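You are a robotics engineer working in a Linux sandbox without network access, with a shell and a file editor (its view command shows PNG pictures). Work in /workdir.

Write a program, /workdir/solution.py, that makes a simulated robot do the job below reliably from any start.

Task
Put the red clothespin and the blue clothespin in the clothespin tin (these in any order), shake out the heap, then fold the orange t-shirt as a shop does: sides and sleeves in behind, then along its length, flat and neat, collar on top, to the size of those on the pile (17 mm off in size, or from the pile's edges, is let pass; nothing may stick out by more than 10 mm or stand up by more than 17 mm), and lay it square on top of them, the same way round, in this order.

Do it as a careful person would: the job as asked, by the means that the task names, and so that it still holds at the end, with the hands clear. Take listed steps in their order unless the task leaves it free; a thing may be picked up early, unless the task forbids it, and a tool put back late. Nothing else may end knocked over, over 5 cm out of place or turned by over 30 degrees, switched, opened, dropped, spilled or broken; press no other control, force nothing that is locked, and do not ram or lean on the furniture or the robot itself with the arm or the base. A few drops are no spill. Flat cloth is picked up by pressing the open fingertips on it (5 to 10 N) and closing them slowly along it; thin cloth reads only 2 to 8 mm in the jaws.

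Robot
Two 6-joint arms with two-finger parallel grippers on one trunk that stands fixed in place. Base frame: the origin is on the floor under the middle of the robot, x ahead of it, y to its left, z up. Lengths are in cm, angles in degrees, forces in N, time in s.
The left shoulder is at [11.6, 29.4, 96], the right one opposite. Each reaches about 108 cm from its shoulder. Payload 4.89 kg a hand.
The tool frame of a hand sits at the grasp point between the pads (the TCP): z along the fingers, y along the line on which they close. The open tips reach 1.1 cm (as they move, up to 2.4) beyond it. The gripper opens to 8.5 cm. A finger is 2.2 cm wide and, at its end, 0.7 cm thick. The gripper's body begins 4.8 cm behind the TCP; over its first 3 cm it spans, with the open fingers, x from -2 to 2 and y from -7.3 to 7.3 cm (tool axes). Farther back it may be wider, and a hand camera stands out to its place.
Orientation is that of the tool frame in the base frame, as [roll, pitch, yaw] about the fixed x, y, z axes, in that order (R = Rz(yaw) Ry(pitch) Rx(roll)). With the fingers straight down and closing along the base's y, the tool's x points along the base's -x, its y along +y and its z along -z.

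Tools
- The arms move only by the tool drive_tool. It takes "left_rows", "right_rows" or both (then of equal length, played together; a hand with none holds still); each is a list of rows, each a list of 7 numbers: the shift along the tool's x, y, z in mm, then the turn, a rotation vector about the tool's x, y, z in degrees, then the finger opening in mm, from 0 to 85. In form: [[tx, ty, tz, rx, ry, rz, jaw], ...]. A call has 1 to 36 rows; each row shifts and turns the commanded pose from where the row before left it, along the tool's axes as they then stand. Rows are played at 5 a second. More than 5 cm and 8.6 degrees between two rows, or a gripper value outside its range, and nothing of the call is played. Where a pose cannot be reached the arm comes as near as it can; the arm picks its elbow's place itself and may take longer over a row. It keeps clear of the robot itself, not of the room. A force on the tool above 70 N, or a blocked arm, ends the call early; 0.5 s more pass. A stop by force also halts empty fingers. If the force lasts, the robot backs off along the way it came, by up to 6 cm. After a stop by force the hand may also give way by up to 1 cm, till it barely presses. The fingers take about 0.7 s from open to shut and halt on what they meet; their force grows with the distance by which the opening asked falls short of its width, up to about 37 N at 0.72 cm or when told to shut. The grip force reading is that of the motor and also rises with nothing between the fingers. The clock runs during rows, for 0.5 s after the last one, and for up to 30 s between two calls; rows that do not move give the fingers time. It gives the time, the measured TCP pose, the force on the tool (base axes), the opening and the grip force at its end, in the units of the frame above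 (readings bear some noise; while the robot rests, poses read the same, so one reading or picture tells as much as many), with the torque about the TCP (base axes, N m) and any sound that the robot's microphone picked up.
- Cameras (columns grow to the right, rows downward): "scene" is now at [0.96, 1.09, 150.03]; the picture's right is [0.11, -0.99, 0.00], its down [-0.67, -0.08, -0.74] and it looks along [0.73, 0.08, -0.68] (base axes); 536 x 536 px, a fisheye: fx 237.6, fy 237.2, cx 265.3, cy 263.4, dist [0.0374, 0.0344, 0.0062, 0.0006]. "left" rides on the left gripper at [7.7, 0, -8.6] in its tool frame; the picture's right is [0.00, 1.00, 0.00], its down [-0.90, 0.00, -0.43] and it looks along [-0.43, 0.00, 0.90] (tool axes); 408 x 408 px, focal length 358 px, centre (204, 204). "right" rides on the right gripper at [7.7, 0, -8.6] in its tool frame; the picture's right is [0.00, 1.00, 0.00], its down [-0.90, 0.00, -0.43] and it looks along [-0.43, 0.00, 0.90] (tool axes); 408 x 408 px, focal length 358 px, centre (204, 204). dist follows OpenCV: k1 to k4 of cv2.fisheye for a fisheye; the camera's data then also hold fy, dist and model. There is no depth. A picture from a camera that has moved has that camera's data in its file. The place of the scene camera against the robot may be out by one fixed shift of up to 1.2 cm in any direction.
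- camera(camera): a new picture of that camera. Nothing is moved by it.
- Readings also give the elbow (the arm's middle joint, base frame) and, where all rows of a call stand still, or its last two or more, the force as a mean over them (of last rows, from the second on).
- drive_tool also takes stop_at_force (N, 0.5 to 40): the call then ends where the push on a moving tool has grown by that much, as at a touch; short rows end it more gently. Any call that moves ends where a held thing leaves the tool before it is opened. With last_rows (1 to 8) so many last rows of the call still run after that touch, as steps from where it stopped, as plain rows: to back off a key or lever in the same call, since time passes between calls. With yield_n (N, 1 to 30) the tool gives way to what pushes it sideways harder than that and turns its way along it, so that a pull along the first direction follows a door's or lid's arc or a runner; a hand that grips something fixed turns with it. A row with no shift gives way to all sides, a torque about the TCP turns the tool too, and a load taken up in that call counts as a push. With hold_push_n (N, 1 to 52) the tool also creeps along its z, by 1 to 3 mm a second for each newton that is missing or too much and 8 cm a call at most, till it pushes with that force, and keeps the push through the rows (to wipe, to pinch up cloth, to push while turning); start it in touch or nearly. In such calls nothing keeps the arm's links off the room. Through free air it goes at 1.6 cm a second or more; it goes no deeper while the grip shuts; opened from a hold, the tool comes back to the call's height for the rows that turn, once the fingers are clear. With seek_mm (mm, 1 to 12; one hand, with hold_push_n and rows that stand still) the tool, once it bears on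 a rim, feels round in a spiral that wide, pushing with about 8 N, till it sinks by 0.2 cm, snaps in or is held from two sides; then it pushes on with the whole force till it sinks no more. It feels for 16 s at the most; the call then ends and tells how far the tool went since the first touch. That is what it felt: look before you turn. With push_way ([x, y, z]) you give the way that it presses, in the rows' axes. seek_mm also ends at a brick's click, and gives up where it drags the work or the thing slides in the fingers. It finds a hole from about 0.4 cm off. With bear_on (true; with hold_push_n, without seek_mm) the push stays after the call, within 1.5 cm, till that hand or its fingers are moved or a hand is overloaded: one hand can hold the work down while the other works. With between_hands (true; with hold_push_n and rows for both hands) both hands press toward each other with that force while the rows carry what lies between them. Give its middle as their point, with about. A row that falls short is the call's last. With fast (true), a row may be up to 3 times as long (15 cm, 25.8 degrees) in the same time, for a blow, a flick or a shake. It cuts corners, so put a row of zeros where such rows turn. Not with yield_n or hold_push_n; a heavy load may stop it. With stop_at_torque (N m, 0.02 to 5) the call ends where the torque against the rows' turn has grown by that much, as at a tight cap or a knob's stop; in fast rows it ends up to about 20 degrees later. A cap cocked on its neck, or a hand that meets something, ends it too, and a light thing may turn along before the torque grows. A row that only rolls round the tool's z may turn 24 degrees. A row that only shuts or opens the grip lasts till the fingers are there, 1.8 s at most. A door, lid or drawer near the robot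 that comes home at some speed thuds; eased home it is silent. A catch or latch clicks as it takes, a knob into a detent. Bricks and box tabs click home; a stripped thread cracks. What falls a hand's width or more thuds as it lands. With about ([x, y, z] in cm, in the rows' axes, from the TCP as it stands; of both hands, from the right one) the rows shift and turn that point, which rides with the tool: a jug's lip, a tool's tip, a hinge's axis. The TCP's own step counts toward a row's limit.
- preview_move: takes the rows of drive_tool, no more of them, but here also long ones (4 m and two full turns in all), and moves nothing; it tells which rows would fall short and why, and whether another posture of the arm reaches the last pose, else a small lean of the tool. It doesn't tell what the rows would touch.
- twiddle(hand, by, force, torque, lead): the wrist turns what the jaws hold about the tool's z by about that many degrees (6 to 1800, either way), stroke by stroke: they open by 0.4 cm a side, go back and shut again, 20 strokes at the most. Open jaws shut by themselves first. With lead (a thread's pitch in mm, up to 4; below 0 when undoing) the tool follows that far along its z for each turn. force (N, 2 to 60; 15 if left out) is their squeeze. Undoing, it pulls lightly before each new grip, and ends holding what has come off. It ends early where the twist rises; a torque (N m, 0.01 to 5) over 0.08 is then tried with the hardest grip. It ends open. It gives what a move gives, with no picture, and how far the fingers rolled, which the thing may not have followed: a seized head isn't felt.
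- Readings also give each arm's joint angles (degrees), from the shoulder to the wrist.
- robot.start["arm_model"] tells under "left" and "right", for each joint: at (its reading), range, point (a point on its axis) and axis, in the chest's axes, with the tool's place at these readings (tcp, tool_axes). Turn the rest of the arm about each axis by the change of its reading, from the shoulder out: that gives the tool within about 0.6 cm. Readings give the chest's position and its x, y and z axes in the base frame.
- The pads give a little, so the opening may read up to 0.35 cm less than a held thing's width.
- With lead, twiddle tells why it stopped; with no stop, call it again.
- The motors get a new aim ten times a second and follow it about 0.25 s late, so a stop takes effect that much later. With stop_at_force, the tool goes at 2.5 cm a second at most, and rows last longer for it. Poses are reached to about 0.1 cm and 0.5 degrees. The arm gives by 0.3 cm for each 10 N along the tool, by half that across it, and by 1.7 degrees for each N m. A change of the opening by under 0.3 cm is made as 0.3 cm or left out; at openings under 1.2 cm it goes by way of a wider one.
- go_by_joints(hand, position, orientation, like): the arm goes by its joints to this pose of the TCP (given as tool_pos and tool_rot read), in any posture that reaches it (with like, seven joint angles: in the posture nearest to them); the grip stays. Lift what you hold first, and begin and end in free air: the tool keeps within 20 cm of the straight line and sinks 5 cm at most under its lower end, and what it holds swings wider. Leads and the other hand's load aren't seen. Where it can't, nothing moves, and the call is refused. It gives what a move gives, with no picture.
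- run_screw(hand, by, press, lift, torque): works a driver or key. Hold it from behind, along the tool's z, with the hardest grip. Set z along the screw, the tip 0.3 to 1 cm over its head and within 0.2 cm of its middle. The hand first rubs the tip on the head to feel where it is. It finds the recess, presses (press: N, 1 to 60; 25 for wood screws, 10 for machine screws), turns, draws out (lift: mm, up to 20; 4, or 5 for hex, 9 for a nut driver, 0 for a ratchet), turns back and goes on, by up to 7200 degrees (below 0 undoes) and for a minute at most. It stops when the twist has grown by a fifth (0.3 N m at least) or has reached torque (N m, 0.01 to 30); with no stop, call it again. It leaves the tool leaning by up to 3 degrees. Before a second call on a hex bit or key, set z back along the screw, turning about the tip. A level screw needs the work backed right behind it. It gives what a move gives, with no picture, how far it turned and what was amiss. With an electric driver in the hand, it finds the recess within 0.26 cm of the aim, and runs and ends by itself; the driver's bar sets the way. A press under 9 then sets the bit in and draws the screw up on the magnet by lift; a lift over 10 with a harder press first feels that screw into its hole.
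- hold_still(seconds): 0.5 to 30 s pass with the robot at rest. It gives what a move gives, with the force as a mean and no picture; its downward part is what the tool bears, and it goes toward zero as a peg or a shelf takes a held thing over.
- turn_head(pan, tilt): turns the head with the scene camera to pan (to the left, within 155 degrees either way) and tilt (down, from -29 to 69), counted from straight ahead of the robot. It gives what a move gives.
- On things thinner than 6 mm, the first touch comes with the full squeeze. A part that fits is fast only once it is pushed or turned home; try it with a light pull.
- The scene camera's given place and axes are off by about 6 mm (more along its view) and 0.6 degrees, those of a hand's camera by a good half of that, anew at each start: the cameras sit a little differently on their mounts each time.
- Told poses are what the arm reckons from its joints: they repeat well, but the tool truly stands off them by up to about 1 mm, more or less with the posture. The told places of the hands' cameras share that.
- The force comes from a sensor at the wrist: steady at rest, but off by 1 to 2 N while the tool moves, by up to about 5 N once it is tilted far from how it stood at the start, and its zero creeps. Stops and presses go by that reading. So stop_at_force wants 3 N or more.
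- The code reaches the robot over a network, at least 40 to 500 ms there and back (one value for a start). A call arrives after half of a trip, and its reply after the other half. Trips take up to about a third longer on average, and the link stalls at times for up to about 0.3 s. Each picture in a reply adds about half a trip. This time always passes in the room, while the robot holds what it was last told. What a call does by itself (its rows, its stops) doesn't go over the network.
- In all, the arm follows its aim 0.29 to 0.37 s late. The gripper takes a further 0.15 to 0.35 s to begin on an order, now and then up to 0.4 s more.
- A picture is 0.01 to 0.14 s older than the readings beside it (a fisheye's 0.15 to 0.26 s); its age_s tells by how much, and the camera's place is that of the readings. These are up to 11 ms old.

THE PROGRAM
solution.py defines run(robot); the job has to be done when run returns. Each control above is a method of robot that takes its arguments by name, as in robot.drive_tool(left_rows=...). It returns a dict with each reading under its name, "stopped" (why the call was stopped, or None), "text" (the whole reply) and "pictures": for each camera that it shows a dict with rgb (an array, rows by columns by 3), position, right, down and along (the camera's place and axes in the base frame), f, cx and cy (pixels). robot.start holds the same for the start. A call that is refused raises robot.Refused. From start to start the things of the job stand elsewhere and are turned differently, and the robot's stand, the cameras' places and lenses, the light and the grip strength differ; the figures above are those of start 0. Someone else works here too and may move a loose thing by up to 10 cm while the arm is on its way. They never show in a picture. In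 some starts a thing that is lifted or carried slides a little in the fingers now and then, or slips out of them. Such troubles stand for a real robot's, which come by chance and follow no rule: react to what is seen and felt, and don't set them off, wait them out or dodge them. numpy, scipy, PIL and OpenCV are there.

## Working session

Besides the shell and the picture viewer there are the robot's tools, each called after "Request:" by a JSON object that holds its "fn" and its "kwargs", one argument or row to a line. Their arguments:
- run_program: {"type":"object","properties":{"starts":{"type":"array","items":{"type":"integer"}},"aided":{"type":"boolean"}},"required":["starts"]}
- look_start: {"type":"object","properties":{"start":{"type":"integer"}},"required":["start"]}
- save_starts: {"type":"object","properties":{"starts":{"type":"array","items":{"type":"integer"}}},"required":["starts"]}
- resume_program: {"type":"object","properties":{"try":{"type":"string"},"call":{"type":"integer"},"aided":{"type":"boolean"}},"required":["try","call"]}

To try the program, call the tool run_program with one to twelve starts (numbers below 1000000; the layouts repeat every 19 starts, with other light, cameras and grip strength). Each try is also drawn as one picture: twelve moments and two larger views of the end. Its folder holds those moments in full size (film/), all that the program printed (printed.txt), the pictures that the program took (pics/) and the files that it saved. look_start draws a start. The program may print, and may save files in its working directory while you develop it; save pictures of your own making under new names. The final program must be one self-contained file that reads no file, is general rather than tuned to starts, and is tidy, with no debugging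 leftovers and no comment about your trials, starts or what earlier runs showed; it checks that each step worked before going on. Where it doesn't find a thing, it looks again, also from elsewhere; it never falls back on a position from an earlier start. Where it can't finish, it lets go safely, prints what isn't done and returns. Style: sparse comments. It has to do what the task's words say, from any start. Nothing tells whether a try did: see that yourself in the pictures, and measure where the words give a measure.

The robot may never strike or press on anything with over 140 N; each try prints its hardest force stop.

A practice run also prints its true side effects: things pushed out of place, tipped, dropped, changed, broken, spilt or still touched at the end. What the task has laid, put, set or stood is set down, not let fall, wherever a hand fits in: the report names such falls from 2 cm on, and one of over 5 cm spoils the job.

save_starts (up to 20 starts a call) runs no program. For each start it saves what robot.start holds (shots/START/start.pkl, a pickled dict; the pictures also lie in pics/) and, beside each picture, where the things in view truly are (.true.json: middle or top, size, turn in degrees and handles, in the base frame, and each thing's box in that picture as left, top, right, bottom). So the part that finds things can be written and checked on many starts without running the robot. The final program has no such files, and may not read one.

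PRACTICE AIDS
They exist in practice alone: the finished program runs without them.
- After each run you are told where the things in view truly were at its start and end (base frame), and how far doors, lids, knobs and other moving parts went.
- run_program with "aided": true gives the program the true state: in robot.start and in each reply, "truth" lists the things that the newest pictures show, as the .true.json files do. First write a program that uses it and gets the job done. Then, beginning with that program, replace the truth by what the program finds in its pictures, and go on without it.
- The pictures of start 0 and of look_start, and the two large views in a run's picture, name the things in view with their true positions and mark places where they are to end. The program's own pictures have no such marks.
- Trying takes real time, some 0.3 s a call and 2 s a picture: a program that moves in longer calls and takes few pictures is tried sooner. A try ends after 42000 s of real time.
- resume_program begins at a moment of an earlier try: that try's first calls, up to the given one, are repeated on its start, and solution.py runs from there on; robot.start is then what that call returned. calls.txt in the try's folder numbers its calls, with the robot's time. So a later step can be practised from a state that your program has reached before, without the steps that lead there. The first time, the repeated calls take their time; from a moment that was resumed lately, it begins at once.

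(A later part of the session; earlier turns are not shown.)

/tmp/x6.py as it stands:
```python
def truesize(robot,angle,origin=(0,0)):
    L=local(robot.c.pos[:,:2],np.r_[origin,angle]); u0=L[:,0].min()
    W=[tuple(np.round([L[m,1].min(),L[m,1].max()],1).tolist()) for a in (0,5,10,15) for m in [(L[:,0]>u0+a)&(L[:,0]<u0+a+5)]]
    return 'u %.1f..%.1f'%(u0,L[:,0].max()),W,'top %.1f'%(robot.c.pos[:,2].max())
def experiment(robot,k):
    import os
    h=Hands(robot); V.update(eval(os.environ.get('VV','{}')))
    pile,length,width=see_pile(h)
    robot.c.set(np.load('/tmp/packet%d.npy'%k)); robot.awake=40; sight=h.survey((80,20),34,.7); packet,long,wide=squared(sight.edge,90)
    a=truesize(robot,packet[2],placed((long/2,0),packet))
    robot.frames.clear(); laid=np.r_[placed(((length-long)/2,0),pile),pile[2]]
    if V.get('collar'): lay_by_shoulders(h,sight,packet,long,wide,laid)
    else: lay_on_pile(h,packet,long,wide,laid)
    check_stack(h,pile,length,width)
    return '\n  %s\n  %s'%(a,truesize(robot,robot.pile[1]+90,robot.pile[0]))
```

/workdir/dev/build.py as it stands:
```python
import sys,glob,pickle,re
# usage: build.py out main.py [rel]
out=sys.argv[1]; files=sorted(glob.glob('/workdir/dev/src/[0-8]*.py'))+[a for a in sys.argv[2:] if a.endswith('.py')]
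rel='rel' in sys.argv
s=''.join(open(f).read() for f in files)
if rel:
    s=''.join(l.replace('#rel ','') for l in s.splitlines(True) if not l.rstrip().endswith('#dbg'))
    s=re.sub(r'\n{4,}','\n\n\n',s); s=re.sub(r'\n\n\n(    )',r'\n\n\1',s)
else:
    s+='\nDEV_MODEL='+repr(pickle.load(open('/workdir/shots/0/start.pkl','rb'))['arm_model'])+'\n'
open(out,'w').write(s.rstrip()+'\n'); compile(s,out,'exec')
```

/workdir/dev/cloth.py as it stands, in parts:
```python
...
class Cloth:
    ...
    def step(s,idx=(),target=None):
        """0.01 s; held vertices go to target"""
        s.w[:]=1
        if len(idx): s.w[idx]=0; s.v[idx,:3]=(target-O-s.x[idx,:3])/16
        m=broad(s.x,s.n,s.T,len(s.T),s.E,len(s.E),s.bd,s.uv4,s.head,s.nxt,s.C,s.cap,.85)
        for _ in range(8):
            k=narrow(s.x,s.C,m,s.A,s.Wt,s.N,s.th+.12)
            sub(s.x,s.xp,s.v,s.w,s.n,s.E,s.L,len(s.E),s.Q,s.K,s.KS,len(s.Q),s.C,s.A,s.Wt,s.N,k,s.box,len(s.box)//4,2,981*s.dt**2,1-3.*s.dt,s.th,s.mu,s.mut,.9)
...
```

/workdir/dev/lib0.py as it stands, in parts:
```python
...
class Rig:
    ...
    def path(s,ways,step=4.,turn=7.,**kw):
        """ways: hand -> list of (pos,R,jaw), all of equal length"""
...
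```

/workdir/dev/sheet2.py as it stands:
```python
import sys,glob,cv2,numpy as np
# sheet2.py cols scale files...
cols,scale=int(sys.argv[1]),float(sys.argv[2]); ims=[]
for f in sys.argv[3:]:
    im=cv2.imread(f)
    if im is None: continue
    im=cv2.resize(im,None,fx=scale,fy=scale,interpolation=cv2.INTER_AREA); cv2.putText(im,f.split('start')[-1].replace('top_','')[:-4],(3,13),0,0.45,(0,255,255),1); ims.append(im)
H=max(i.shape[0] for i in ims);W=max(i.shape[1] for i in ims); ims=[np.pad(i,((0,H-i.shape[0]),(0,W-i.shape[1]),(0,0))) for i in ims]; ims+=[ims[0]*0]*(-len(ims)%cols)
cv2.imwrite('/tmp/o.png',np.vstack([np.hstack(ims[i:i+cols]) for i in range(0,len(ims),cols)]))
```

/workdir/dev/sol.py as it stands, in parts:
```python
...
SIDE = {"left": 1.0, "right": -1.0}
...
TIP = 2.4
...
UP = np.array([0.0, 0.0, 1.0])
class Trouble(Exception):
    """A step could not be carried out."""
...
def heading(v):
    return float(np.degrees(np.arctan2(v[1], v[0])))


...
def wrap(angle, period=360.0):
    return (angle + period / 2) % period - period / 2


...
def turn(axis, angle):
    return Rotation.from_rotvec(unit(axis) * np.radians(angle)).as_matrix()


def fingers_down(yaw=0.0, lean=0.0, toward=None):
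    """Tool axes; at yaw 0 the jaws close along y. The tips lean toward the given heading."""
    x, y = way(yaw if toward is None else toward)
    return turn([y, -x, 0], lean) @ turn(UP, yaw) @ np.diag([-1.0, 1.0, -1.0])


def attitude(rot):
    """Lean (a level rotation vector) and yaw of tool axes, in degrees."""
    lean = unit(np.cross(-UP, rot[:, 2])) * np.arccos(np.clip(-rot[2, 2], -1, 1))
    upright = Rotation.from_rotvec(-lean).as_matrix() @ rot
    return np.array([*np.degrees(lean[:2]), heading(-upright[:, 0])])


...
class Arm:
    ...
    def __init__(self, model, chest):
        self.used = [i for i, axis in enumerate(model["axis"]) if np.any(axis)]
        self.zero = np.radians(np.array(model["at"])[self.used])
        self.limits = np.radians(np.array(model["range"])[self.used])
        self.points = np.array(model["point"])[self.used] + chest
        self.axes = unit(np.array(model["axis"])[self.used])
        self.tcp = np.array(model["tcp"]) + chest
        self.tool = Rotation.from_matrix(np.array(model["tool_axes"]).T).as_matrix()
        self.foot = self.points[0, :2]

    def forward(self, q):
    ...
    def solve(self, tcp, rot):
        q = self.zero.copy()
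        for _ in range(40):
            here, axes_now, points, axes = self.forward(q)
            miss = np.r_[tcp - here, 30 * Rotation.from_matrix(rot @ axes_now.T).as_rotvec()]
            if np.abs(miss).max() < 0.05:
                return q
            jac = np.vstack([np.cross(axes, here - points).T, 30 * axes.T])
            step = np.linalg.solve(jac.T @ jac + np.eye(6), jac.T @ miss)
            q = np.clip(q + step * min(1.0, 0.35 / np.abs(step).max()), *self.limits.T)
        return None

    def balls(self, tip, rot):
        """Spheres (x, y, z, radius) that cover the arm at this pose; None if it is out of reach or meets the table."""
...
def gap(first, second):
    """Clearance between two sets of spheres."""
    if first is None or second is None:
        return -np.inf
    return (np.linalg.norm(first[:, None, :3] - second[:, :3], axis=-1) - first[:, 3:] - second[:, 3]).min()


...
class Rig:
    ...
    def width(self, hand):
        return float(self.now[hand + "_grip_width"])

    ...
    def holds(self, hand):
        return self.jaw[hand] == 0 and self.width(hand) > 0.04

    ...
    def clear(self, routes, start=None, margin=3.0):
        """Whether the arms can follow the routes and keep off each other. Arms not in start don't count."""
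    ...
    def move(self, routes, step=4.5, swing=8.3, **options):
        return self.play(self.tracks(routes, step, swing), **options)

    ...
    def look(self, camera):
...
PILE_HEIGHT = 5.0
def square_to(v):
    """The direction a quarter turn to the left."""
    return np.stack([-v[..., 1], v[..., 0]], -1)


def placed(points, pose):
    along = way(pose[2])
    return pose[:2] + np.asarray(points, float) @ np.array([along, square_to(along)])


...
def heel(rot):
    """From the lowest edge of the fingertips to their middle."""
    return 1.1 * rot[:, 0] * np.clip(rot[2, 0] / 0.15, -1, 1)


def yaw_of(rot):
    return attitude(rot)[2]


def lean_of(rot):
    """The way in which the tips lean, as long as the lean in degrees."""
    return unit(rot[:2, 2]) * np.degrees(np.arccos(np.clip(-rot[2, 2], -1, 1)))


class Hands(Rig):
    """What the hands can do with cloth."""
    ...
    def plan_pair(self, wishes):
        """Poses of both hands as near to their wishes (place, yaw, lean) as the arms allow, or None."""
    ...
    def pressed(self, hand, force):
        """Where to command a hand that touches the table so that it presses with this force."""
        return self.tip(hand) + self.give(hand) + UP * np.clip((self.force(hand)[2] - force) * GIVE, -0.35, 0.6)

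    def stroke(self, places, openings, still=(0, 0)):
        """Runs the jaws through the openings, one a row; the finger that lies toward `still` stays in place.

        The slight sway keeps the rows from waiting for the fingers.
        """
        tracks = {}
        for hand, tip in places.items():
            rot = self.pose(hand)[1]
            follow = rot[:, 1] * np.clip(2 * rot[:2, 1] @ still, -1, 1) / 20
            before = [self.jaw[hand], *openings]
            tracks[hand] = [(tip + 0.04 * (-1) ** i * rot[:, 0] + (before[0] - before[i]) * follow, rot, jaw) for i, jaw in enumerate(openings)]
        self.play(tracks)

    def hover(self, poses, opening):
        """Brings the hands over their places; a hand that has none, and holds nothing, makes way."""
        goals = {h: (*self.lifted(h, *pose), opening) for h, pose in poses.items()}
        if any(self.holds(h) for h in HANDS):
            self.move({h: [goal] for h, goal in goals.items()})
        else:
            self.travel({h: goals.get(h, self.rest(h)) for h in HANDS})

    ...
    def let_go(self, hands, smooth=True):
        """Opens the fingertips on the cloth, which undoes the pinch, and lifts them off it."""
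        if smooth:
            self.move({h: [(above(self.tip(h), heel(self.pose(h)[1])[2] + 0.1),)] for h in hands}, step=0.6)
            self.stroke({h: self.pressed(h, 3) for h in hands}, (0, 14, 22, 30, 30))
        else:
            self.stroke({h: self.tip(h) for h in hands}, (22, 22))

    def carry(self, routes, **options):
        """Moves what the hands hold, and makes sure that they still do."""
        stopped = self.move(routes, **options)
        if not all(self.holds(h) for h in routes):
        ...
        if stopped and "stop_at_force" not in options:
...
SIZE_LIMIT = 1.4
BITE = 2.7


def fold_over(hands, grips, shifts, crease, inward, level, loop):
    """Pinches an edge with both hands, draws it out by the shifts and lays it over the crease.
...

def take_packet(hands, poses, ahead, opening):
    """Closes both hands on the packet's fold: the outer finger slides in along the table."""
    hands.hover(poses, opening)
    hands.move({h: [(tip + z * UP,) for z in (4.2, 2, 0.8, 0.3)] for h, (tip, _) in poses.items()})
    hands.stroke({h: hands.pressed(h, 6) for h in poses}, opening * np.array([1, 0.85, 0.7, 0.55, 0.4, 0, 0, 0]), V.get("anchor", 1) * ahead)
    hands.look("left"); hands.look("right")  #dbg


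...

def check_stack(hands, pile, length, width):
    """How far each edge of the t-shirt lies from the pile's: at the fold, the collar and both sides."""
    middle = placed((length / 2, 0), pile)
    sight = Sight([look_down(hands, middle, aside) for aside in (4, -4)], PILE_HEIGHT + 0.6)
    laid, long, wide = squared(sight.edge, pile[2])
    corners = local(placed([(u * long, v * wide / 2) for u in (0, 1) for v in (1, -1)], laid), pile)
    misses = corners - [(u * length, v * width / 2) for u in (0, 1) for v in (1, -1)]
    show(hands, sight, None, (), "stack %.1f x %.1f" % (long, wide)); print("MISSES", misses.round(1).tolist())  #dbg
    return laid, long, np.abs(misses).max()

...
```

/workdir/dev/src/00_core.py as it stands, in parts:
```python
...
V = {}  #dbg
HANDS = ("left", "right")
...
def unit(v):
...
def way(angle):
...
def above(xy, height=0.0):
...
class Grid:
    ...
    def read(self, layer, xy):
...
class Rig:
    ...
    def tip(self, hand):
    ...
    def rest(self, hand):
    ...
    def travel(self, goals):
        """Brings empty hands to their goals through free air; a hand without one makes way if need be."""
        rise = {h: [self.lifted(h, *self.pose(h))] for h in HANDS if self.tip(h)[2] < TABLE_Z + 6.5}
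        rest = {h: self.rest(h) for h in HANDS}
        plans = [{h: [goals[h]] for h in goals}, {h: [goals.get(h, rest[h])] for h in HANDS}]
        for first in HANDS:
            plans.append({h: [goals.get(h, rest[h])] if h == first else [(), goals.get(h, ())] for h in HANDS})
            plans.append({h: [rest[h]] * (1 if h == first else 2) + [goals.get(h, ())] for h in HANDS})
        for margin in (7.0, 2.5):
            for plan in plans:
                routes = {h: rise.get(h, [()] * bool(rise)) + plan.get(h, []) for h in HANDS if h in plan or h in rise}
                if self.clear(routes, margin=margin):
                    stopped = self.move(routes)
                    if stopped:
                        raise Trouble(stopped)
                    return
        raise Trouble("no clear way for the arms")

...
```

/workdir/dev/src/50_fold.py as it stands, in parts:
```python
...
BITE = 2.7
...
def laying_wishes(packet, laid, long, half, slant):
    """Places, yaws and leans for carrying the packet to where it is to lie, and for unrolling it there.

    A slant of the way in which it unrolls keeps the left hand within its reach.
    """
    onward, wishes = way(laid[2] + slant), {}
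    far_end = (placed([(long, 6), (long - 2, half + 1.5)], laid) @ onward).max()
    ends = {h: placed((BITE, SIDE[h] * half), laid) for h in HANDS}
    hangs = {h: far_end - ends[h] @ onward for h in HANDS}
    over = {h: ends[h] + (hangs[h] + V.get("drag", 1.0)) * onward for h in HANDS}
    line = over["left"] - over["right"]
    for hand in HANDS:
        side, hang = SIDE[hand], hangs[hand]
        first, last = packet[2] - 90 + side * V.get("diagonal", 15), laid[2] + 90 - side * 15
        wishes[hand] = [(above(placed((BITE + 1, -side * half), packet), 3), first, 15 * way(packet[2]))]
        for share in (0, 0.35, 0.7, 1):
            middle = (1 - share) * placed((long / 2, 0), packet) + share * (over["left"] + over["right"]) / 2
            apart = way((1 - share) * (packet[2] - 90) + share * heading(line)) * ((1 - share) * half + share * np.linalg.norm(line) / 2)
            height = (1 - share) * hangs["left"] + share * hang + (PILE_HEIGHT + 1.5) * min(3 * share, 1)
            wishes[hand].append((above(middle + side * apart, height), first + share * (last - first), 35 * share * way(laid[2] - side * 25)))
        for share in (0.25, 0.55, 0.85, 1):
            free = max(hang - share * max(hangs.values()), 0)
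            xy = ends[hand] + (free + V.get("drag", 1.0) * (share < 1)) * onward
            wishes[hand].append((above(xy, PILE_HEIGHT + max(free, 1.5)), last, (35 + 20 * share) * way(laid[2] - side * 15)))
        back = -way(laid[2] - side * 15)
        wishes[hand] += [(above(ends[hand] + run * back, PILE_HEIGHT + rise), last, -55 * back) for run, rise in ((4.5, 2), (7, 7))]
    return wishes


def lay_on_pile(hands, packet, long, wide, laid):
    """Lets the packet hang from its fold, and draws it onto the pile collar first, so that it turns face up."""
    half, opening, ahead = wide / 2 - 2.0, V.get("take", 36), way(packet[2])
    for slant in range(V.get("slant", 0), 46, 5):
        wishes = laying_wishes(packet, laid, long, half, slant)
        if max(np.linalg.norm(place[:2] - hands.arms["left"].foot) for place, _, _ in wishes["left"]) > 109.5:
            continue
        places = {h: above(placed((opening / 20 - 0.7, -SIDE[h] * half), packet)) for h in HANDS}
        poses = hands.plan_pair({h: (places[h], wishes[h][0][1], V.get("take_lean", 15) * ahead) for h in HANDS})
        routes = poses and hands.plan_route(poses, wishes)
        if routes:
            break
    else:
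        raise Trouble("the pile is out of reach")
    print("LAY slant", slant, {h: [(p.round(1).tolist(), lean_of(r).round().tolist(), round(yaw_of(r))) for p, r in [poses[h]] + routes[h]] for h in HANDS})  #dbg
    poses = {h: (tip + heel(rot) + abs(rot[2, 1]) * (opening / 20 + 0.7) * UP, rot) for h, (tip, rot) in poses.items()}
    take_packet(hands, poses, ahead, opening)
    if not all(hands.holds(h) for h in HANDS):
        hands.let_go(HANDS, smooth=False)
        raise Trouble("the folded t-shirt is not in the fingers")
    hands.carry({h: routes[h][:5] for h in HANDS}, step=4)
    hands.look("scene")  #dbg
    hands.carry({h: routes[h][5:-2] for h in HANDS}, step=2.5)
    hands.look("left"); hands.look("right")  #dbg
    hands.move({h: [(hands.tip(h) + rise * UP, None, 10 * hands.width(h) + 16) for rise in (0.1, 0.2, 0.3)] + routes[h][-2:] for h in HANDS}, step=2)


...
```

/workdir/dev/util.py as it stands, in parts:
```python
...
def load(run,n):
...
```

View /tmp/o.png

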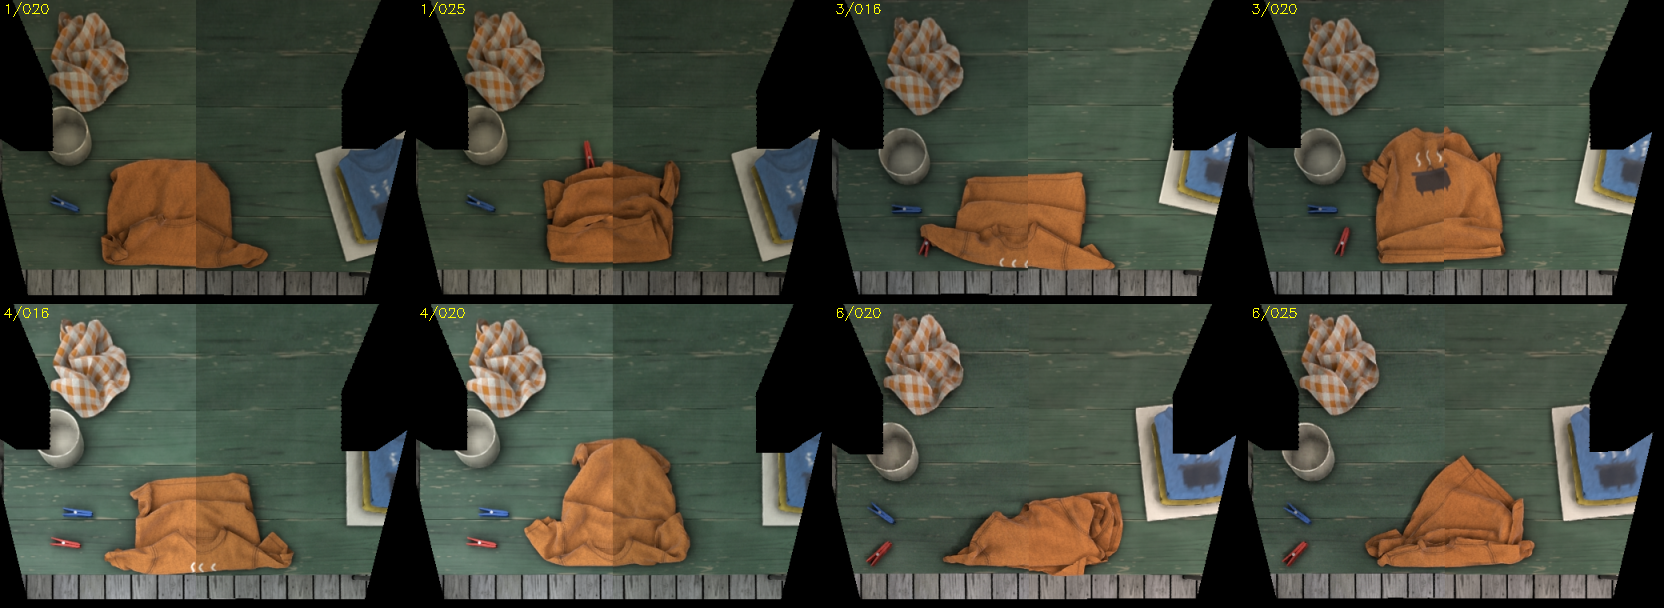

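```bash
cd /workdir; python3 - <<'E'
import re
p='dev/src/50_fold.py'; s=open(p).read()
s=s.replace('''    half, opening, ahead = wide / 2 - 2.0, V.get("take", 36), way(packet[2])''','''    half, opening, ahead = wide / 2 - V.get("within", 2.0), V.get("take", 36), way(packet[2])''')
s=s.replace('''poses = hands.plan_pair({h: (places[h], wishes[h][0][1], V.get("take_lean", 15) * ahead) for h in HANDS})
        routes = poses and''','''poses = hands.plan_pair({h: (places[h], *wishes[h][0][1:]) for h in HANDS})
        routes = poses and''')
s=s.replace('''        wishes[hand] = [(above(placed((BITE + 1, -side * half), packet), 3), first, 15 * way(packet[2]))]''','''        lean = V.get("take_lean", 10) * way(packet[2]) + (10 if side > 0 else -38) * square_to(way(packet[2]))
        wishes[hand] = [(above(placed((BITE + 1, -side * half), packet), 3), first, lean)]''')
s=s.replace("first + share * (last - first), 35 * share * way(laid[2] - side * 25)))","first + share * (last - first), lean + share * (40 * way(laid[2] - side * 40) - lean)))")
s=s.replace("(35 + 20 * share) * way(laid[2] - side * 15)))","(40 + 15 * share) * way(laid[2] - side * (40 - 10 * share))))")
s=s.replace("back = -way(laid[2] - side * 15)","back = -way(laid[2] - side * 30)")
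open(p,'w').write(s)
p='dev/src/00_core.py'; s=open(p).read()
s=s.replace('''        for first in HANDS:
            plans.append({h: [goals.get(h, rest[h])] if h == first''','''        plans.append({h: [(tip + np.r_[9 * unit(self.arms[h].foot - tip[:2]), 0], *more), goals[h]] for h, (tip, *more) in goals.items()})
        for first in HANDS:
            plans.append({h: [goals.get(h, rest[h])] if h == first''')
open(p,'w').write(s)
E
ls /tmp/packet*; for w in 2 3.5 5; do echo within $w; OUT=/tmp/w$w VV="dict(within=$w)" python3 dev/sim.py /tmp/x6.py "state='flat',bend=1.3" 2 7 2>&1 | cut -c1-300; done
```

```text
/tmp/packet2.npy
/tmp/packet3.npy
/tmp/packet5.npy
/tmp/packet7.npy
within 2
2 t32 busy13 real10 grips2 
  ('u -10.6..11.0', [(-8.7, 8.6), (-9.0, 8.7), (-9.2, 9.2), (-9.6, 9.7)], 'top 76.7')
  ('u -11.3..11.6', [(-11.3, 8.8), (-12.9, 10.1), (-13.8, 11.4), (-14.4, 10.9)], 'top 81.7') []
7 t33 busy14 real11 grips2 
  ('u -10.7..11.3', [(-8.8, 9.0), (-9.1, 8.7), (-9.3, 8.9), (-9.6, 9.3)], 'top 76.6')
  ('u -10.7..12.3', [(-10.4, 8.7), (-10.3, 11.3), (-10.4, 11.9), (-10.3, 12.3)], 'top 82.0') []
within 3.5
2 t39 busy13 real11 grips2 
  ('u -10.6..11.0', [(-8.7, 8.6), (-9.0, 8.7), (-9.2, 9.2), (-9.6, 9.7)], 'top 76.7')
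  ('u -10.2..12.0', [(-11.5, 7.8), (-12.4, 8.1), (-13.1, 8.2), (-13.4, 8.9)], 'top 82.2') []
7 t33 busy14 real12 grips2 
  ('u -10.7..11.3', [(-8.8, 9.0), (-9.1, 8.7), (-9.3, 8.9), (-9.6, 9.3)], 'top 76.6')
  ('u -11.1..12.2', [(-9.2, 10.2), (-9.8, 11.5), (-9.5, 11.6), (-9.3, 11.3)], 'top 81.7') []
within 5
2 t33 busy14 real12 grips2 
  ('u -10.6..11.0', [(-8.7, 8.6), (-9.0, 8.7), (-9.2, 9.2), (-9.6, 9.7)], 'top 76.7')
  ('u -10.1..12.3', [(-8.6, 10.9), (-8.6, 11.2), (-8.6, 11.7), (-8.6, 12.2)], 'top 81.4') []
7 t34 busy14 real12 grips2 
  ('u -10.7..11.3', [(-8.8, 9.0), (-9.1, 8.7), (-9.3, 8.9), (-9.6, 9.3)], 'top 76.6')
  ('u -9.5..14.0', [(-5.8, 10.3), (-10.1, 11.9), (-10.4, 13.4), (-7.3, 13.7)], 'top 82.1') []
```

```bash
cd /workdir; python3 dev/sheet2.py 6 0.7 /tmp/w{2,3.5,5}/start{2,7}/end.png; grep -h "LAY" /tmp/w2/start2/log.txt /tmp/w5/start2/log.txt; grep -A40 "LAY" /tmp/w2/start2/log.txt | grep -E "drive|GRAB" | cut -c1-170
```

```text
LAY slant 0 {'left': [([88.7, 11.3, 74.0], [-1.0, 9.0], 19), ([88.5, 13.9, 77.0], [-1.0, 9.0], 19), ([88.0, 20.6, 92.2], [-1.0, 9.0], 19), ([89.0, 5.5, 98.7], [14.0, -12.0], 40), ([88.3, -10.9, 98.7], [19.0, -14.0], 60), ([86.9, -26.5, 98.7], [32.0, -34.0], 78), ([82.4, -26.7, 92.6], [36.0, -25.0], 78), ([77.0, -27.0, 87.2], [41.0, -25.0], 78), ([71.5, -27.3, 81.7], [46.0, -25.0], 78), ([67.8, -27.5, 80.5], [49.0, -25.0], 78), ([63.8, -25.4, 81.0], [49.0, -25.0], 78), ([61.6, -24.3, 86.0], [49.0, -25.0], 78)], 'right': [([73.8, 10.2, 74.0], [37.0, 13.0], -11), ([73.6, 12.8, 77.0], [37.0, 13.0], -11), ([73.1, 19.5, 92.2], [37.0, 13.0], -11), ([76.8, -3.2, 98.7], [34.0, 18.0], 31), ([82.3, -24.6, 98.7], [32.0, 23.0], 72), ([87.7, -41.4, 98.7], [29.0, 27.0], 108), ([83.2, -41.7, 92.6], [33.0, 28.0], 108), ([77.7, -41.9, 87.2], [38.0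, 29.0], 108), ([72.3, -42.2, 81.7], [44.0, 30.0], 108), ([68.6, -42.4, 80.5], [46.0, 30.0], 108), ([64.8, -44.8, 81.0], [46.0, 30.0], 108), ([62.7, -46.2, 86.0], [46.0, 30.0], 108)]}
LAY slant 0 {'left': [([85.7, 11.1, 74.0], [-11.0, -21.0], 19), ([85.5, 13.7, 77.0], [-11.0, 9.0], 19), ([85.0, 20.4, 92.2], [-11.0, -1.0], 19), ([86.6, 3.7, 98.7], [4.0, -12.0], 40), ([87.1, -13.7, 98.7], [19.0, -24.0], 60), ([87.1, -29.5, 98.7], [42.0, -34.0], 78), ([82.6, -29.7, 92.6], [36.0, -25.0], 78), ([77.1, -30.0, 87.2], [41.0, -25.0], 78), ([71.7, -30.3, 81.7], [46.0, -25.0], 78), ([68.0, -30.5, 80.5], [49.0, -25.0], 78), ([64.0, -28.4, 81.0], [49.0, -25.0], 78), ([61.7, -27.3, 86.0], [49.0, -25.0], 78)], 'right': [([76.8, 10.4, 74.0], [37.0, 23.0], -11), ([76.6, 13.0, 77.0], [47.0, 13.0], -11), ([76.1, 19.7, 92.2], [47.0, 13.0], -11), ([79.3, -1.4, 98.7], [54.0, 18.0], 31), ([83.5, -21.9, 98.7], [32.0, 33.0], 72), ([87.5, -38.4, 98.7], [29.0, 27.0], 108), ([83.0, -38.7, 92.6], [23.0, 28.0], 108), ([77.6, -38.9, 87.2], [28.0, 29.0], 108), ([72.1, -39.2, 81.7], [34.0, 30.0], 108), ([68.4, -39.4, 80.5], [46.0, 40.0], 108), ([64.6, -41.8, 81.0], [46.0, 30.0], 108), ([62.5, -43.2, 86.0], [46.0, 30.0], 108)]}
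[10.6|2]   drive14  left [88.96, 11.4, 82.0] [171.02, 2.37, -161.07] F [-0.4, -0.0, 0.1] w 3.6 0.0
[10.6|2]   drive14  right [74.66, 9.96, 82.0] [157.9, 33.36, 162.41] F [-0.5, -0.2, -0.1] w 3.6 0.0
[12.1|2]   drive4  left [88.96, 11.39, 75.1] [171.02, 2.37, -161.07] F [0.5, 0.5, 13.9] w 3.6 0.0
[12.1|2]   drive4  right [74.65, 9.94, 75.93] [157.9, 33.36, 162.41] F [0.1, -0.6, 8.2] w 3.6 0.0
GRAB left [[-11, 17]]
GRAB right [[6, 18], [11, 19]]
[14.4|3]   drive8  left [88.41, 13.08, 75.22] [171.02, 2.37, -161.07] F [-1.0, 0.1, 0.3] w 0.78 30.0
[14.4|3]   drive8  right [74.84, 11.63, 76.33] [157.9, 33.36, 162.41] F [1.4, 0.3, 0.3] w 0.54 30.0
[20.2|6]   drive24  left [86.94, -26.51, 98.65] [-138.92, -24.57, -111.45] F [0.1, -5.0, 0.4] w 0.78 30.0
[20.2|6]   drive24  right [87.7, -41.42, 98.66] [-142.75, 15.76, -66.77] F [-0.0, 5.1, -0.2] w 0.54 30.0
[23.9|8]   drive14  left [67.82, -27.5, 80.5] [-125.94, -12.24, -108.38] F [-0.0, -3.9, -0.2] w 0.78 30.0
[23.9|8]   drive14  right [68.57, -42.4, 80.5] [-125.93, 12.24, -65.85] F [-0.0, 4.5, 0.1] w 0.54 30.0
[26.7|10]   drive9  left [61.58, -24.29, 85.99] [-125.94, -12.24, -108.38] F [0.2, -0.1, 0.5] w 2.38 0.0
[26.7|10]   drive9  right [62.68, -46.19, 85.99] [-125.94, 12.24, -65.86] F [0.6, 0.0, -0.4] w 2.14 0.0
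[30.8|10]   drive17  right [76.91, -30.56, 107.0] [169.57, -19.9, -178.17] F [0.7, -0.3, -0.2] w 8.5 0.0
[32.1|10]   drive2  right [76.91, -38.54, 107.0] [-180.0, -20.0, -180.0] F [0.4, -0.7, 0.4] w 8.5 0.0
```

View /tmp/o.png

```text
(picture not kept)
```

```bash
cd /workdir; grep -n "within" dev/src/50_fold.py; sed -n '/^def laying_wishes/,/^def unrolling/p' dev/src/50_fold.py; grep -n "plans" dev/src/00_core.py; ls /tmp/packet* /tmp/x*.py
```

```text
57:    for hand, corner, outward, within in (("left", CUFF, (0.1, 1), (-0.3, -depth - 0.7)), ("right", HEM, (-1, 1), (1.5, -depth))):
61:        grips[hand] = (inset(sight, placed(found + on_side(within, side), pose), depth), heading(inward), -90 * SIDE[hand])
149:    A slant of the way in which it unrolls keeps the left hand within its reach.
178:    half, opening, ahead = wide / 2 - V.get("within", 2.0), V.get("take", 36), way(packet[2])
def laying_wishes(packet, laid, long, half, slant):
    """Places, yaws and leans for carrying the packet to where it is to lie, and for unrolling it there.

    A slant of the way in which it unrolls keeps the left hand within its reach.
    """
    onward, wishes = way(laid[2] + slant), {}
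    far_end = (placed([(long, 6), (long - 2, half + 1.5)], laid) @ onward).max()
    ends = {h: placed((BITE, SIDE[h] * half), laid) for h in HANDS}
    hangs = {h: far_end - ends[h] @ onward for h in HANDS}
    over = {h: ends[h] + (hangs[h] + V.get("drag", 1.0)) * onward for h in HANDS}
    line = over["left"] - over["right"]
    for hand in HANDS:
        side, hang = SIDE[hand], hangs[hand]
        first, last = packet[2] - 90 + side * V.get("diagonal", 15), laid[2] + 90 - side * 15
        lean = V.get("take_lean", 10) * way(packet[2]) + (10 if side > 0 else -38) * square_to(way(packet[2]))
        wishes[hand] = [(above(placed((BITE + 1, -side * half), packet), 3), first, lean)]
        for share in (0, 0.35, 0.7, 1):
            middle = (1 - share) * placed((long / 2, 0), packet) + share * (over["left"] + over["right"]) / 2
            apart = way((1 - share) * (packet[2] - 90) + share * heading(line)) * ((1 - share) * half + share * np.linalg.norm(line) / 2)
            height = (1 - share) * hangs["left"] + share * hang + (PILE_HEIGHT + 1.5) * min(3 * share, 1)
            wishes[hand].append((above(middle + side * apart, height), first + share * (last - first), lean + share * (40 * way(laid[2] - side * 40) - lean)))
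        for share in (0.25, 0.55, 0.85, 1):
            free = max(hang - share * max(hangs.values()), 0)
            xy = ends[hand] + (free + V.get("drag", 1.0) * (share < 1)) * onward
            wishes[hand].append((above(xy, PILE_HEIGHT + max(free, 1.5)), last, (40 + 15 * share) * way(laid[2] - side * (40 - 10 * share))))
        back = -way(laid[2] - side * 30)
        wishes[hand] += [(above(ends[hand] + run * back, PILE_HEIGHT + rise), last, -55 * back) for run, rise in ((4.5, 2), (7, 7))]
    return wishes


def lay_on_pile(hands, packet, long, wide, laid):
    """Lets the packet hang from its fold, and draws it onto the pile collar first, so that it turns face up."""
    half, opening, ahead = wide / 2 - V.get("within", 2.0), V.get("take", 36), way(packet[2])
    for slant in range(V.get("slant", 0), 46, 5):
        wishes = laying_wishes(packet, laid, long, half, slant)
        if max(np.linalg.norm(place[:2] - hands.arms["left"].foot) for place, _, _ in wishes["left"]) > 109.5:
            continue
        places = {h: above(placed((opening / 20 - 0.7, -SIDE[h] * half), packet)) for h in HANDS}
        poses = hands.plan_pair({h: (places[h], *wishes[h][0][1:]) for h in HANDS})
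        routes = poses and hands.plan_route(poses, wishes)
        if routes:
            break
    else:
        raise Trouble("the pile is out of reach")
    print("LAY slant", slant, {h: [(p.round(1).tolist(), lean_of(r).round().tolist(), round(yaw_of(r))) for p, r in [poses[h]] + routes[h]] for h in HANDS})  #dbg
    poses = {h: (tip + heel(rot) + abs(rot[2, 1]) * (opening / 20 + 0.7) * UP, rot) for h, (tip, rot) in poses.items()}
    take_packet(hands, poses, ahead, opening)
    if not all(hands.holds(h) for h in HANDS):
        hands.let_go(HANDS, smooth=False)
        raise Trouble("the folded t-shirt is not in the fingers")
    hands.carry({h: routes[h][:5] for h in HANDS}, step=4)
    hands.look("scene")  #dbg
    hands.carry({h: routes[h][5:-2] for h in HANDS}, step=2.5)
    hands.look("left"); hands.look("right")  #dbg
    hands.move({h: [(hands.tip(h) + rise * UP, None, 10 * hands.width(h) + 16) for rise in (0.1, 0.2, 0.3)] + routes[h][-2:] for h in HANDS}, step=2)


def unrolling_wishes(packet, laid, held, half, early):
343:        plans = [{h: [goals[h]] for h in goals}, {h: [goals.get(h, rest[h])] for h in HANDS}]
344:        plans.append({h: [(tip + np.r_[9 * unit(self.arms[h].foot - tip[:2]), 0], *more), goals[h]] for h, (tip, *more) in goals.items()})
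346:            plans.append({h: [goals.get(h, rest[h])] if h == first else [(), goals.get(h, ())] for h in HANDS})
347:            plans.append({h: [rest[h]] * (1 if h == first else 2) + [goals.get(h, ())] for h in HANDS})
349:            for plan in plans:
/tmp/packet2.npy
/tmp/packet3.npy
/tmp/packet5.npy
/tmp/packet7.npy
/tmp/x1.py
/tmp/x2.py
/tmp/x3.py
/tmp/x4.py
/tmp/x5.py
/tmp/x6.py
```

```bash
cd /workdir; cp dev/src/50_fold.py dev/old_fold.py; python3 - <<'E'
p='dev/src/50_fold.py'; s=open(p).read()
a=s.index('def take_packet'); b=s.index('def check_stack')
new='''def on_fold(middle, facing, half, pitch, slant=0.0):
    """Poses of both hands on the packet's fold. They pitch toward where its face looks; a slant lowers the left one."""
    frame = turn(UP, facing + slant) @ turn([0, -1, 0], pitch) @ turn([-1, 0, 0], slant)
    return {h: (middle + SIDE[h] * half * frame[:, 1], frame @ fingers_down(-90 * SIDE[h], SPLAY[h])) for h in HANDS}


def laying_route(packet, laid, long, half, beyond, slant):
    """Waypoints from the packet's place to over the pile, and on until it lies there."""
    onward, end = way(laid[2] + slant), placed((BITE, 0), laid)
    hang = ((placed([(long, 6), (long - 2, 9)], laid) - end) @ onward).max()
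    droop, pitch = V.get("droop", DROOP), V.get("pitch", 65)
    over, height = end + (hang - droop + beyond) * onward, PILE_HEIGHT + hang - droop / 2
    start, facing = placed((long / 2, 0), packet), packet[2] - 180
    steps = [on_fold(above(placed((BITE + 1, 0), packet), 4), facing, half, -20), on_fold(above(start, long - 4), facing + 4, half, 0)]
    for share in (0.35, 0.7, 1):
        middle = above(start + share * (over - start), height + 3 - 2.5 * share)
        steps.append(on_fold(middle, facing + share * (laid[2] - facing), half, share * pitch, share * slant))
    for ahead, up in ((0.7, 0.8), (0.3, 0.45), (0.05, 0.15), (0, 0)):
        middle = above(end + ahead * (over - end), PILE_HEIGHT + 1.6 + up * (height - PILE_HEIGHT - 1.6))
        steps.append(on_fold(middle, laid[2], half, pitch + (1 - up) * (65 - pitch), slant * min(4 * up, 1)))
    return {h: [step[h] for step in steps] for h in HANDS}


def take_packet(hands, packet, half):
    """Closes both hands on the packet's fold: the outer fingers slide in along the table."""
    opening, pitch = V.get("take", 36), V.get("take_lean", 22)
    poses = on_fold(above(placed((opening / 20 - 0.8, 0), packet)), packet[2] - 180, half, -pitch)
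    poses = {h: (tip + (heel(rot)[2] + abs(rot[2, 1]) * (opening / 20 + 0.7)) * UP, rot) for h, (tip, rot) in poses.items()}
    hands.hover(poses, opening)
    hands.move({h: [(tip + z * UP,) for z in (4.2, 2, 0.8, 0.2)] for h, (tip, _) in poses.items()})
    hands.stroke({h: hands.pressed(h, 4) for h in poses}, opening * np.array([1, 0.85, 0.7, 0.55, 0.4, 0, 0, 0]), way(packet[2]), 11)
    hands.look("left"); hands.look("right")  #dbg
    if not all(hands.holds(h) for h in HANDS):
        hands.let_go(HANDS, smooth=False)
        raise Trouble("the folded t-shirt is not in the fingers")


def lay_on_pile(hands, packet, long, wide, laid):
    """Lets the packet hang from its fold, and draws it onto the pile collar first, so that it turns face up."""
    half = wide / 2 - V.get("within", 4.0)
    packet = np.r_[packet[:2], max(packet[2], 88)]
    inward = np.r_[unit(hands.arms["left"].foot - laid[:2]), 0]
    easing = [(beyond, 0, 0) for beyond in (1.5, 1, 0.5, 0)] + [(0, 0.4, 0)] + [(0, 0.8, slant) for slant in range(0, 40, 3)]
    for beyond, nearer, slant in easing:
        routes = laying_route(packet, laid + nearer * inward, long, half, beyond, slant)
        if hands.clear(routes, {h: routes[h][0] for h in HANDS}, 2.5):
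            break
    else:
        raise Trouble("the pile is out of reach")
    print("LAY", beyond, nearer, slant, {h: [(p.round(1).tolist(), lean_of(r).round().tolist(), round(yaw_of(r))) for p, r in routes[h]] for h in HANDS})  #dbg
    take_packet(hands, packet, half)
    hands.carry({h: routes[h][:5] for h in HANDS}, step=4)
    hands.look("scene"); hands.look("right")  #dbg
    hands.carry({h: routes[h][5:] for h in HANDS}, step=2.5)
    hands.look("left"); hands.look("right")  #dbg
    away = [(0, 0.1), (0, 0.3), (0, 0.5), (4.5, 0.8), (7, 5)]
    hands.move({h: [(hands.tip(h) + np.r_[-run * way(laid[2]), rise], None, 10 * hands.width(h) + 14) for run, rise in away] for h in HANDS}, step=2)


'''
s=s[:a]+new+s[b:]
s=s.replace("BITE = 2.7\n","BITE = 2.7\nDROOP = 3.0\nSPLAY = {\"left\": 8.0, \"right\": 18.0}\n")
open(p,'w').write(s)
p='dev/src/30_hands.py'; s=open(p).read()
s=s.replace('''def stroke(self, places, openings, still=(0, 0)):''','''def stroke(self, places, openings, still=(0, 0), thickness=0):''')
s=s.replace('''            follow = rot[:, 1] * np.clip(2 * rot[:2, 1] @ still, -1, 1) / 20
            before = [self.jaw[hand], *openings]''','''            follow = np.r_[rot[:2, 1] * np.clip(2 * rot[:2, 1] @ still, -1, 1), -abs(rot[2, 1])] / 20
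            before = np.maximum([self.jaw[hand], *openings], thickness)''')
open(p,'w').write(s)
p='dev/src/00_core.py'; s=open(p).read()
s=s.replace("heading(-upright[:, 0])])","wrap(heading(-upright[:, 0]) + 10) - 10])")
open(p,'w').write(s)
E
cat > /tmp/t1.py <<'E'
import sys; sys.path.insert(0,'/workdir/dev')
from sol import *
import pickle
class R: pass
r=R(); r.start=pickle.load(open('/workdir/shots/0/start.pkl','rb'))
h=Hands(r); piles=pickle.load(open('/workdir/dev/piles.pkl','rb'))
long,wide=22.3,18.3
for pk in ([83,10.5,90.],[84,8,86],[82,13,84],[83,10,98]):
  packet=np.array(pk,float)
  for inn in (2,4,5):
    half=wide/2-inn
    P=on_fold(above(placed((1,0),packet),.8),packet[2]-180,half,-22)
    print(pk,inn,gap(*[h.arms[k].balls(*P[k]) for k in HANDS]),[ (lambda q:None if q is None else np.degrees(q).round().tolist())(h.arms[k].solve(P[k][0]-TIP*P[k][1][:,2],P[k][1])) for k in HANDS],attitude(P['left'][1]).round())
packet=np.array([83,10.5,92.])
for k,(c,a) in sorted(piles.items()):
    laid=np.r_[np.array(c)-11.15*way(a),a]; out=[]
    for inn in (2,4,5):
        inward = np.r_[unit(h.arms["left"].foot - laid[:2]), 0]
        for e in [(beyond, 0, 0) for beyond in (1.5, 1, 0.5, 0)] + [(0, 0.4, 0)] + [(0, 0.8, slant) for slant in range(0, 40, 3)]:
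            routes = laying_route(packet, laid + e[1] * inward, long, wide/2-inn, e[0], e[2])
            if h.clear(routes, {k: routes[k][0] for k in HANDS}, 2.5): break
        else: e=None
        out.append(e)
    print(k,c,a,out)
E
python3 dev/build.py dev/sol.py; python3 /tmp/t1.py
```

```text
[83, 10.5, 90.0] 2 -inf [None, [25.0, 57.0, 73.0, 156.0, 79.0, 31.0]] [  22.    8. -178.]
[83, 10.5, 90.0] 4 -inf [None, [25.0, 59.0, 69.0, 154.0, 79.0, 31.0]] [  22.    8. -178.]
[83, 10.5, 90.0] 5 -inf [None, [24.0, 60.0, 67.0, 153.0, 79.0, 31.0]] [  22.    8. -178.]
[84, 8, 86] 2 -inf [None, [24.0, 57.0, 74.0, 157.0, 80.0, 34.0]] [  22.    7. -182.]
[84, 8, 86] 4 -inf [None, [23.0, 58.0, 70.0, 155.0, 80.0, 33.0]] [  22.    7. -182.]
[84, 8, 86] 5 -inf [None, [23.0, 59.0, 68.0, 154.0, 80.0, 33.0]] [  22.    7. -182.]
[82, 13, 84] 2 -inf [None, [29.0, 58.0, 70.0, 156.0, 83.0, 40.0]] [  23.    6. -184.]
[82, 13, 84] 4 -inf [None, [28.0, 60.0, 67.0, 154.0, 83.0, 39.0]] [  23.    6. -184.]
[82, 13, 84] 5 -inf [None, [28.0, 61.0, 65.0, 153.0, 83.0, 39.0]] [  23.    6. -184.]
[83, 10, 98] 2 -inf [None, [23.0, 56.0, 74.0, 155.0, 75.0, 22.0]] [  21.   11. -170.]
[83, 10, 98] 4 -inf [None, [23.0, 58.0, 70.0, 152.0, 75.0, 22.0]] [  21.   11. -170.]
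[83, 10, 98] 5 -inf [None, [23.0, 59.0, 68.0, 151.0, 74.0, 21.0]] [  21.   11. -170.]
0 [83.2, -34.7] -16.0 [None, None, None]
1 [78.2, -35.1] 18.0 [None, None, None]
2 [76.0, -34.6] 3.0 [None, None, None]
3 [86.6, -36.8] -11.0 [None, None, None]
4 [84.6, -39.5] 1.0 [None, None, None]
5 [87.1, -39.1] -2.0 [None, None, None]
6 [87.2, -29.9] 7.0 [None, None, None]
7 [89.5, -34.5] 28.0 [None, None, None]
8 [83.1, -37.5] -17.0 [None, None, None]
9 [79.6, -41.9] -13.0 [None, None, None]
10 [78.5, -29.9] 12.0 [None, None, None]
11 [76.7, -39.9] 0.0 [None, None, None]
13 [87.5, -36.7] 11 [None, None, None]
14 [78.4, -41.7] 21 [None, None, None]
15 [85.3, -36.1] 9 [None, None, None]
16 [77.4, -39.6] -4 [None, None, None]
17 [76.7, -41.8] -3 [None, None, None]
18 [76.7, -31.3] 0 [None, None, None]
```

```bash
cd /workdir; python3 - <<'E'
p='dev/src/00_core.py'; s=open(p).read()
s=s.replace('''        q = self.zero.copy()
''','''        q = self.zero + np.r_[np.zeros(5), 0.7 * np.radians(attitude(rot)[2] - self.yaw)]
''')
s=s.replace('''        self.foot = self.points[0, :2]
''','''        self.foot, self.yaw = self.points[0, :2], attitude(self.tool)[2]
''')
open(p,'w').write(s)
E
python3 dev/build.py dev/sol.py; python3 /tmp/t1.py
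```

```text
[83, 10.5, 90.0] 2 -inf [None, [25.0, 57.0, 73.0, 156.0, 79.0, 31.0]] [  22.    8. -178.]
[83, 10.5, 90.0] 4 -inf [None, [25.0, 59.0, 69.0, 154.0, 79.0, 31.0]] [  22.    8. -178.]
[83, 10.5, 90.0] 5 -inf [None, [24.0, 60.0, 67.0, 153.0, 79.0, 31.0]] [  22.    8. -178.]
[84, 8, 86] 2 -inf [None, [24.0, 57.0, 74.0, 157.0, 80.0, 34.0]] [  22.    7. -182.]
[84, 8, 86] 4 -inf [None, [23.0, 58.0, 70.0, 155.0, 80.0, 33.0]] [  22.    7. -182.]
[84, 8, 86] 5 -inf [None, [23.0, 59.0, 68.0, 154.0, 80.0, 33.0]] [  22.    7. -182.]
[82, 13, 84] 2 -inf [None, [29.0, 58.0, 70.0, 156.0, 83.0, 40.0]] [  23.    6. -184.]
[82, 13, 84] 4 -inf [None, [28.0, 60.0, 67.0, 154.0, 83.0, 39.0]] [  23.    6. -184.]
[82, 13, 84] 5 2.2970274423164962 [[17.0, 78.0, 16.0, 82.0, 110.0, -166.0], [28.0, 61.0, 65.0, 153.0, 83.0, 39.0]] [  23.    6. -184.]
[83, 10, 98] 2 -inf [None, [23.0, 56.0, 74.0, 155.0, 75.0, 22.0]] [  21.   11. -170.]
[83, 10, 98] 4 -inf [None, [23.0, 58.0, 70.0, 152.0, 75.0, 22.0]] [  21.   11. -170.]
[83, 10, 98] 5 -inf [None, [23.0, 59.0, 68.0, 151.0, 74.0, 21.0]] [  21.   11. -170.]
0 [83.2, -34.7] -16.0 [None, None, None]
1 [78.2, -35.1] 18.0 [None, None, None]
2 [76.0, -34.6] 3.0 [None, None, None]
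3 [86.6, -36.8] -11.0 [None, None, None]
4 [84.6, -39.5] 1.0 [None, None, None]
5 [87.1, -39.1] -2.0 [None, None, None]
6 [87.2, -29.9] 7.0 [None, None, None]
7 [89.5, -34.5] 28.0 [None, None, None]
8 [83.1, -37.5] -17.0 [None, None, None]
9 [79.6, -41.9] -13.0 [None, None, None]
10 [78.5, -29.9] 12.0 [None, None, None]
11 [76.7, -39.9] 0.0 [None, None, None]
13 [87.5, -36.7] 11 [None, None, None]
14 [78.4, -41.7] 21 [None, None, None]
15 [85.3, -36.1] 9 [None, None, None]
16 [77.4, -39.6] -4 [None, None, None]
17 [76.7, -41.8] -3 [None, None, None]
18 [76.7, -31.3] 0 [None, None, None]
```

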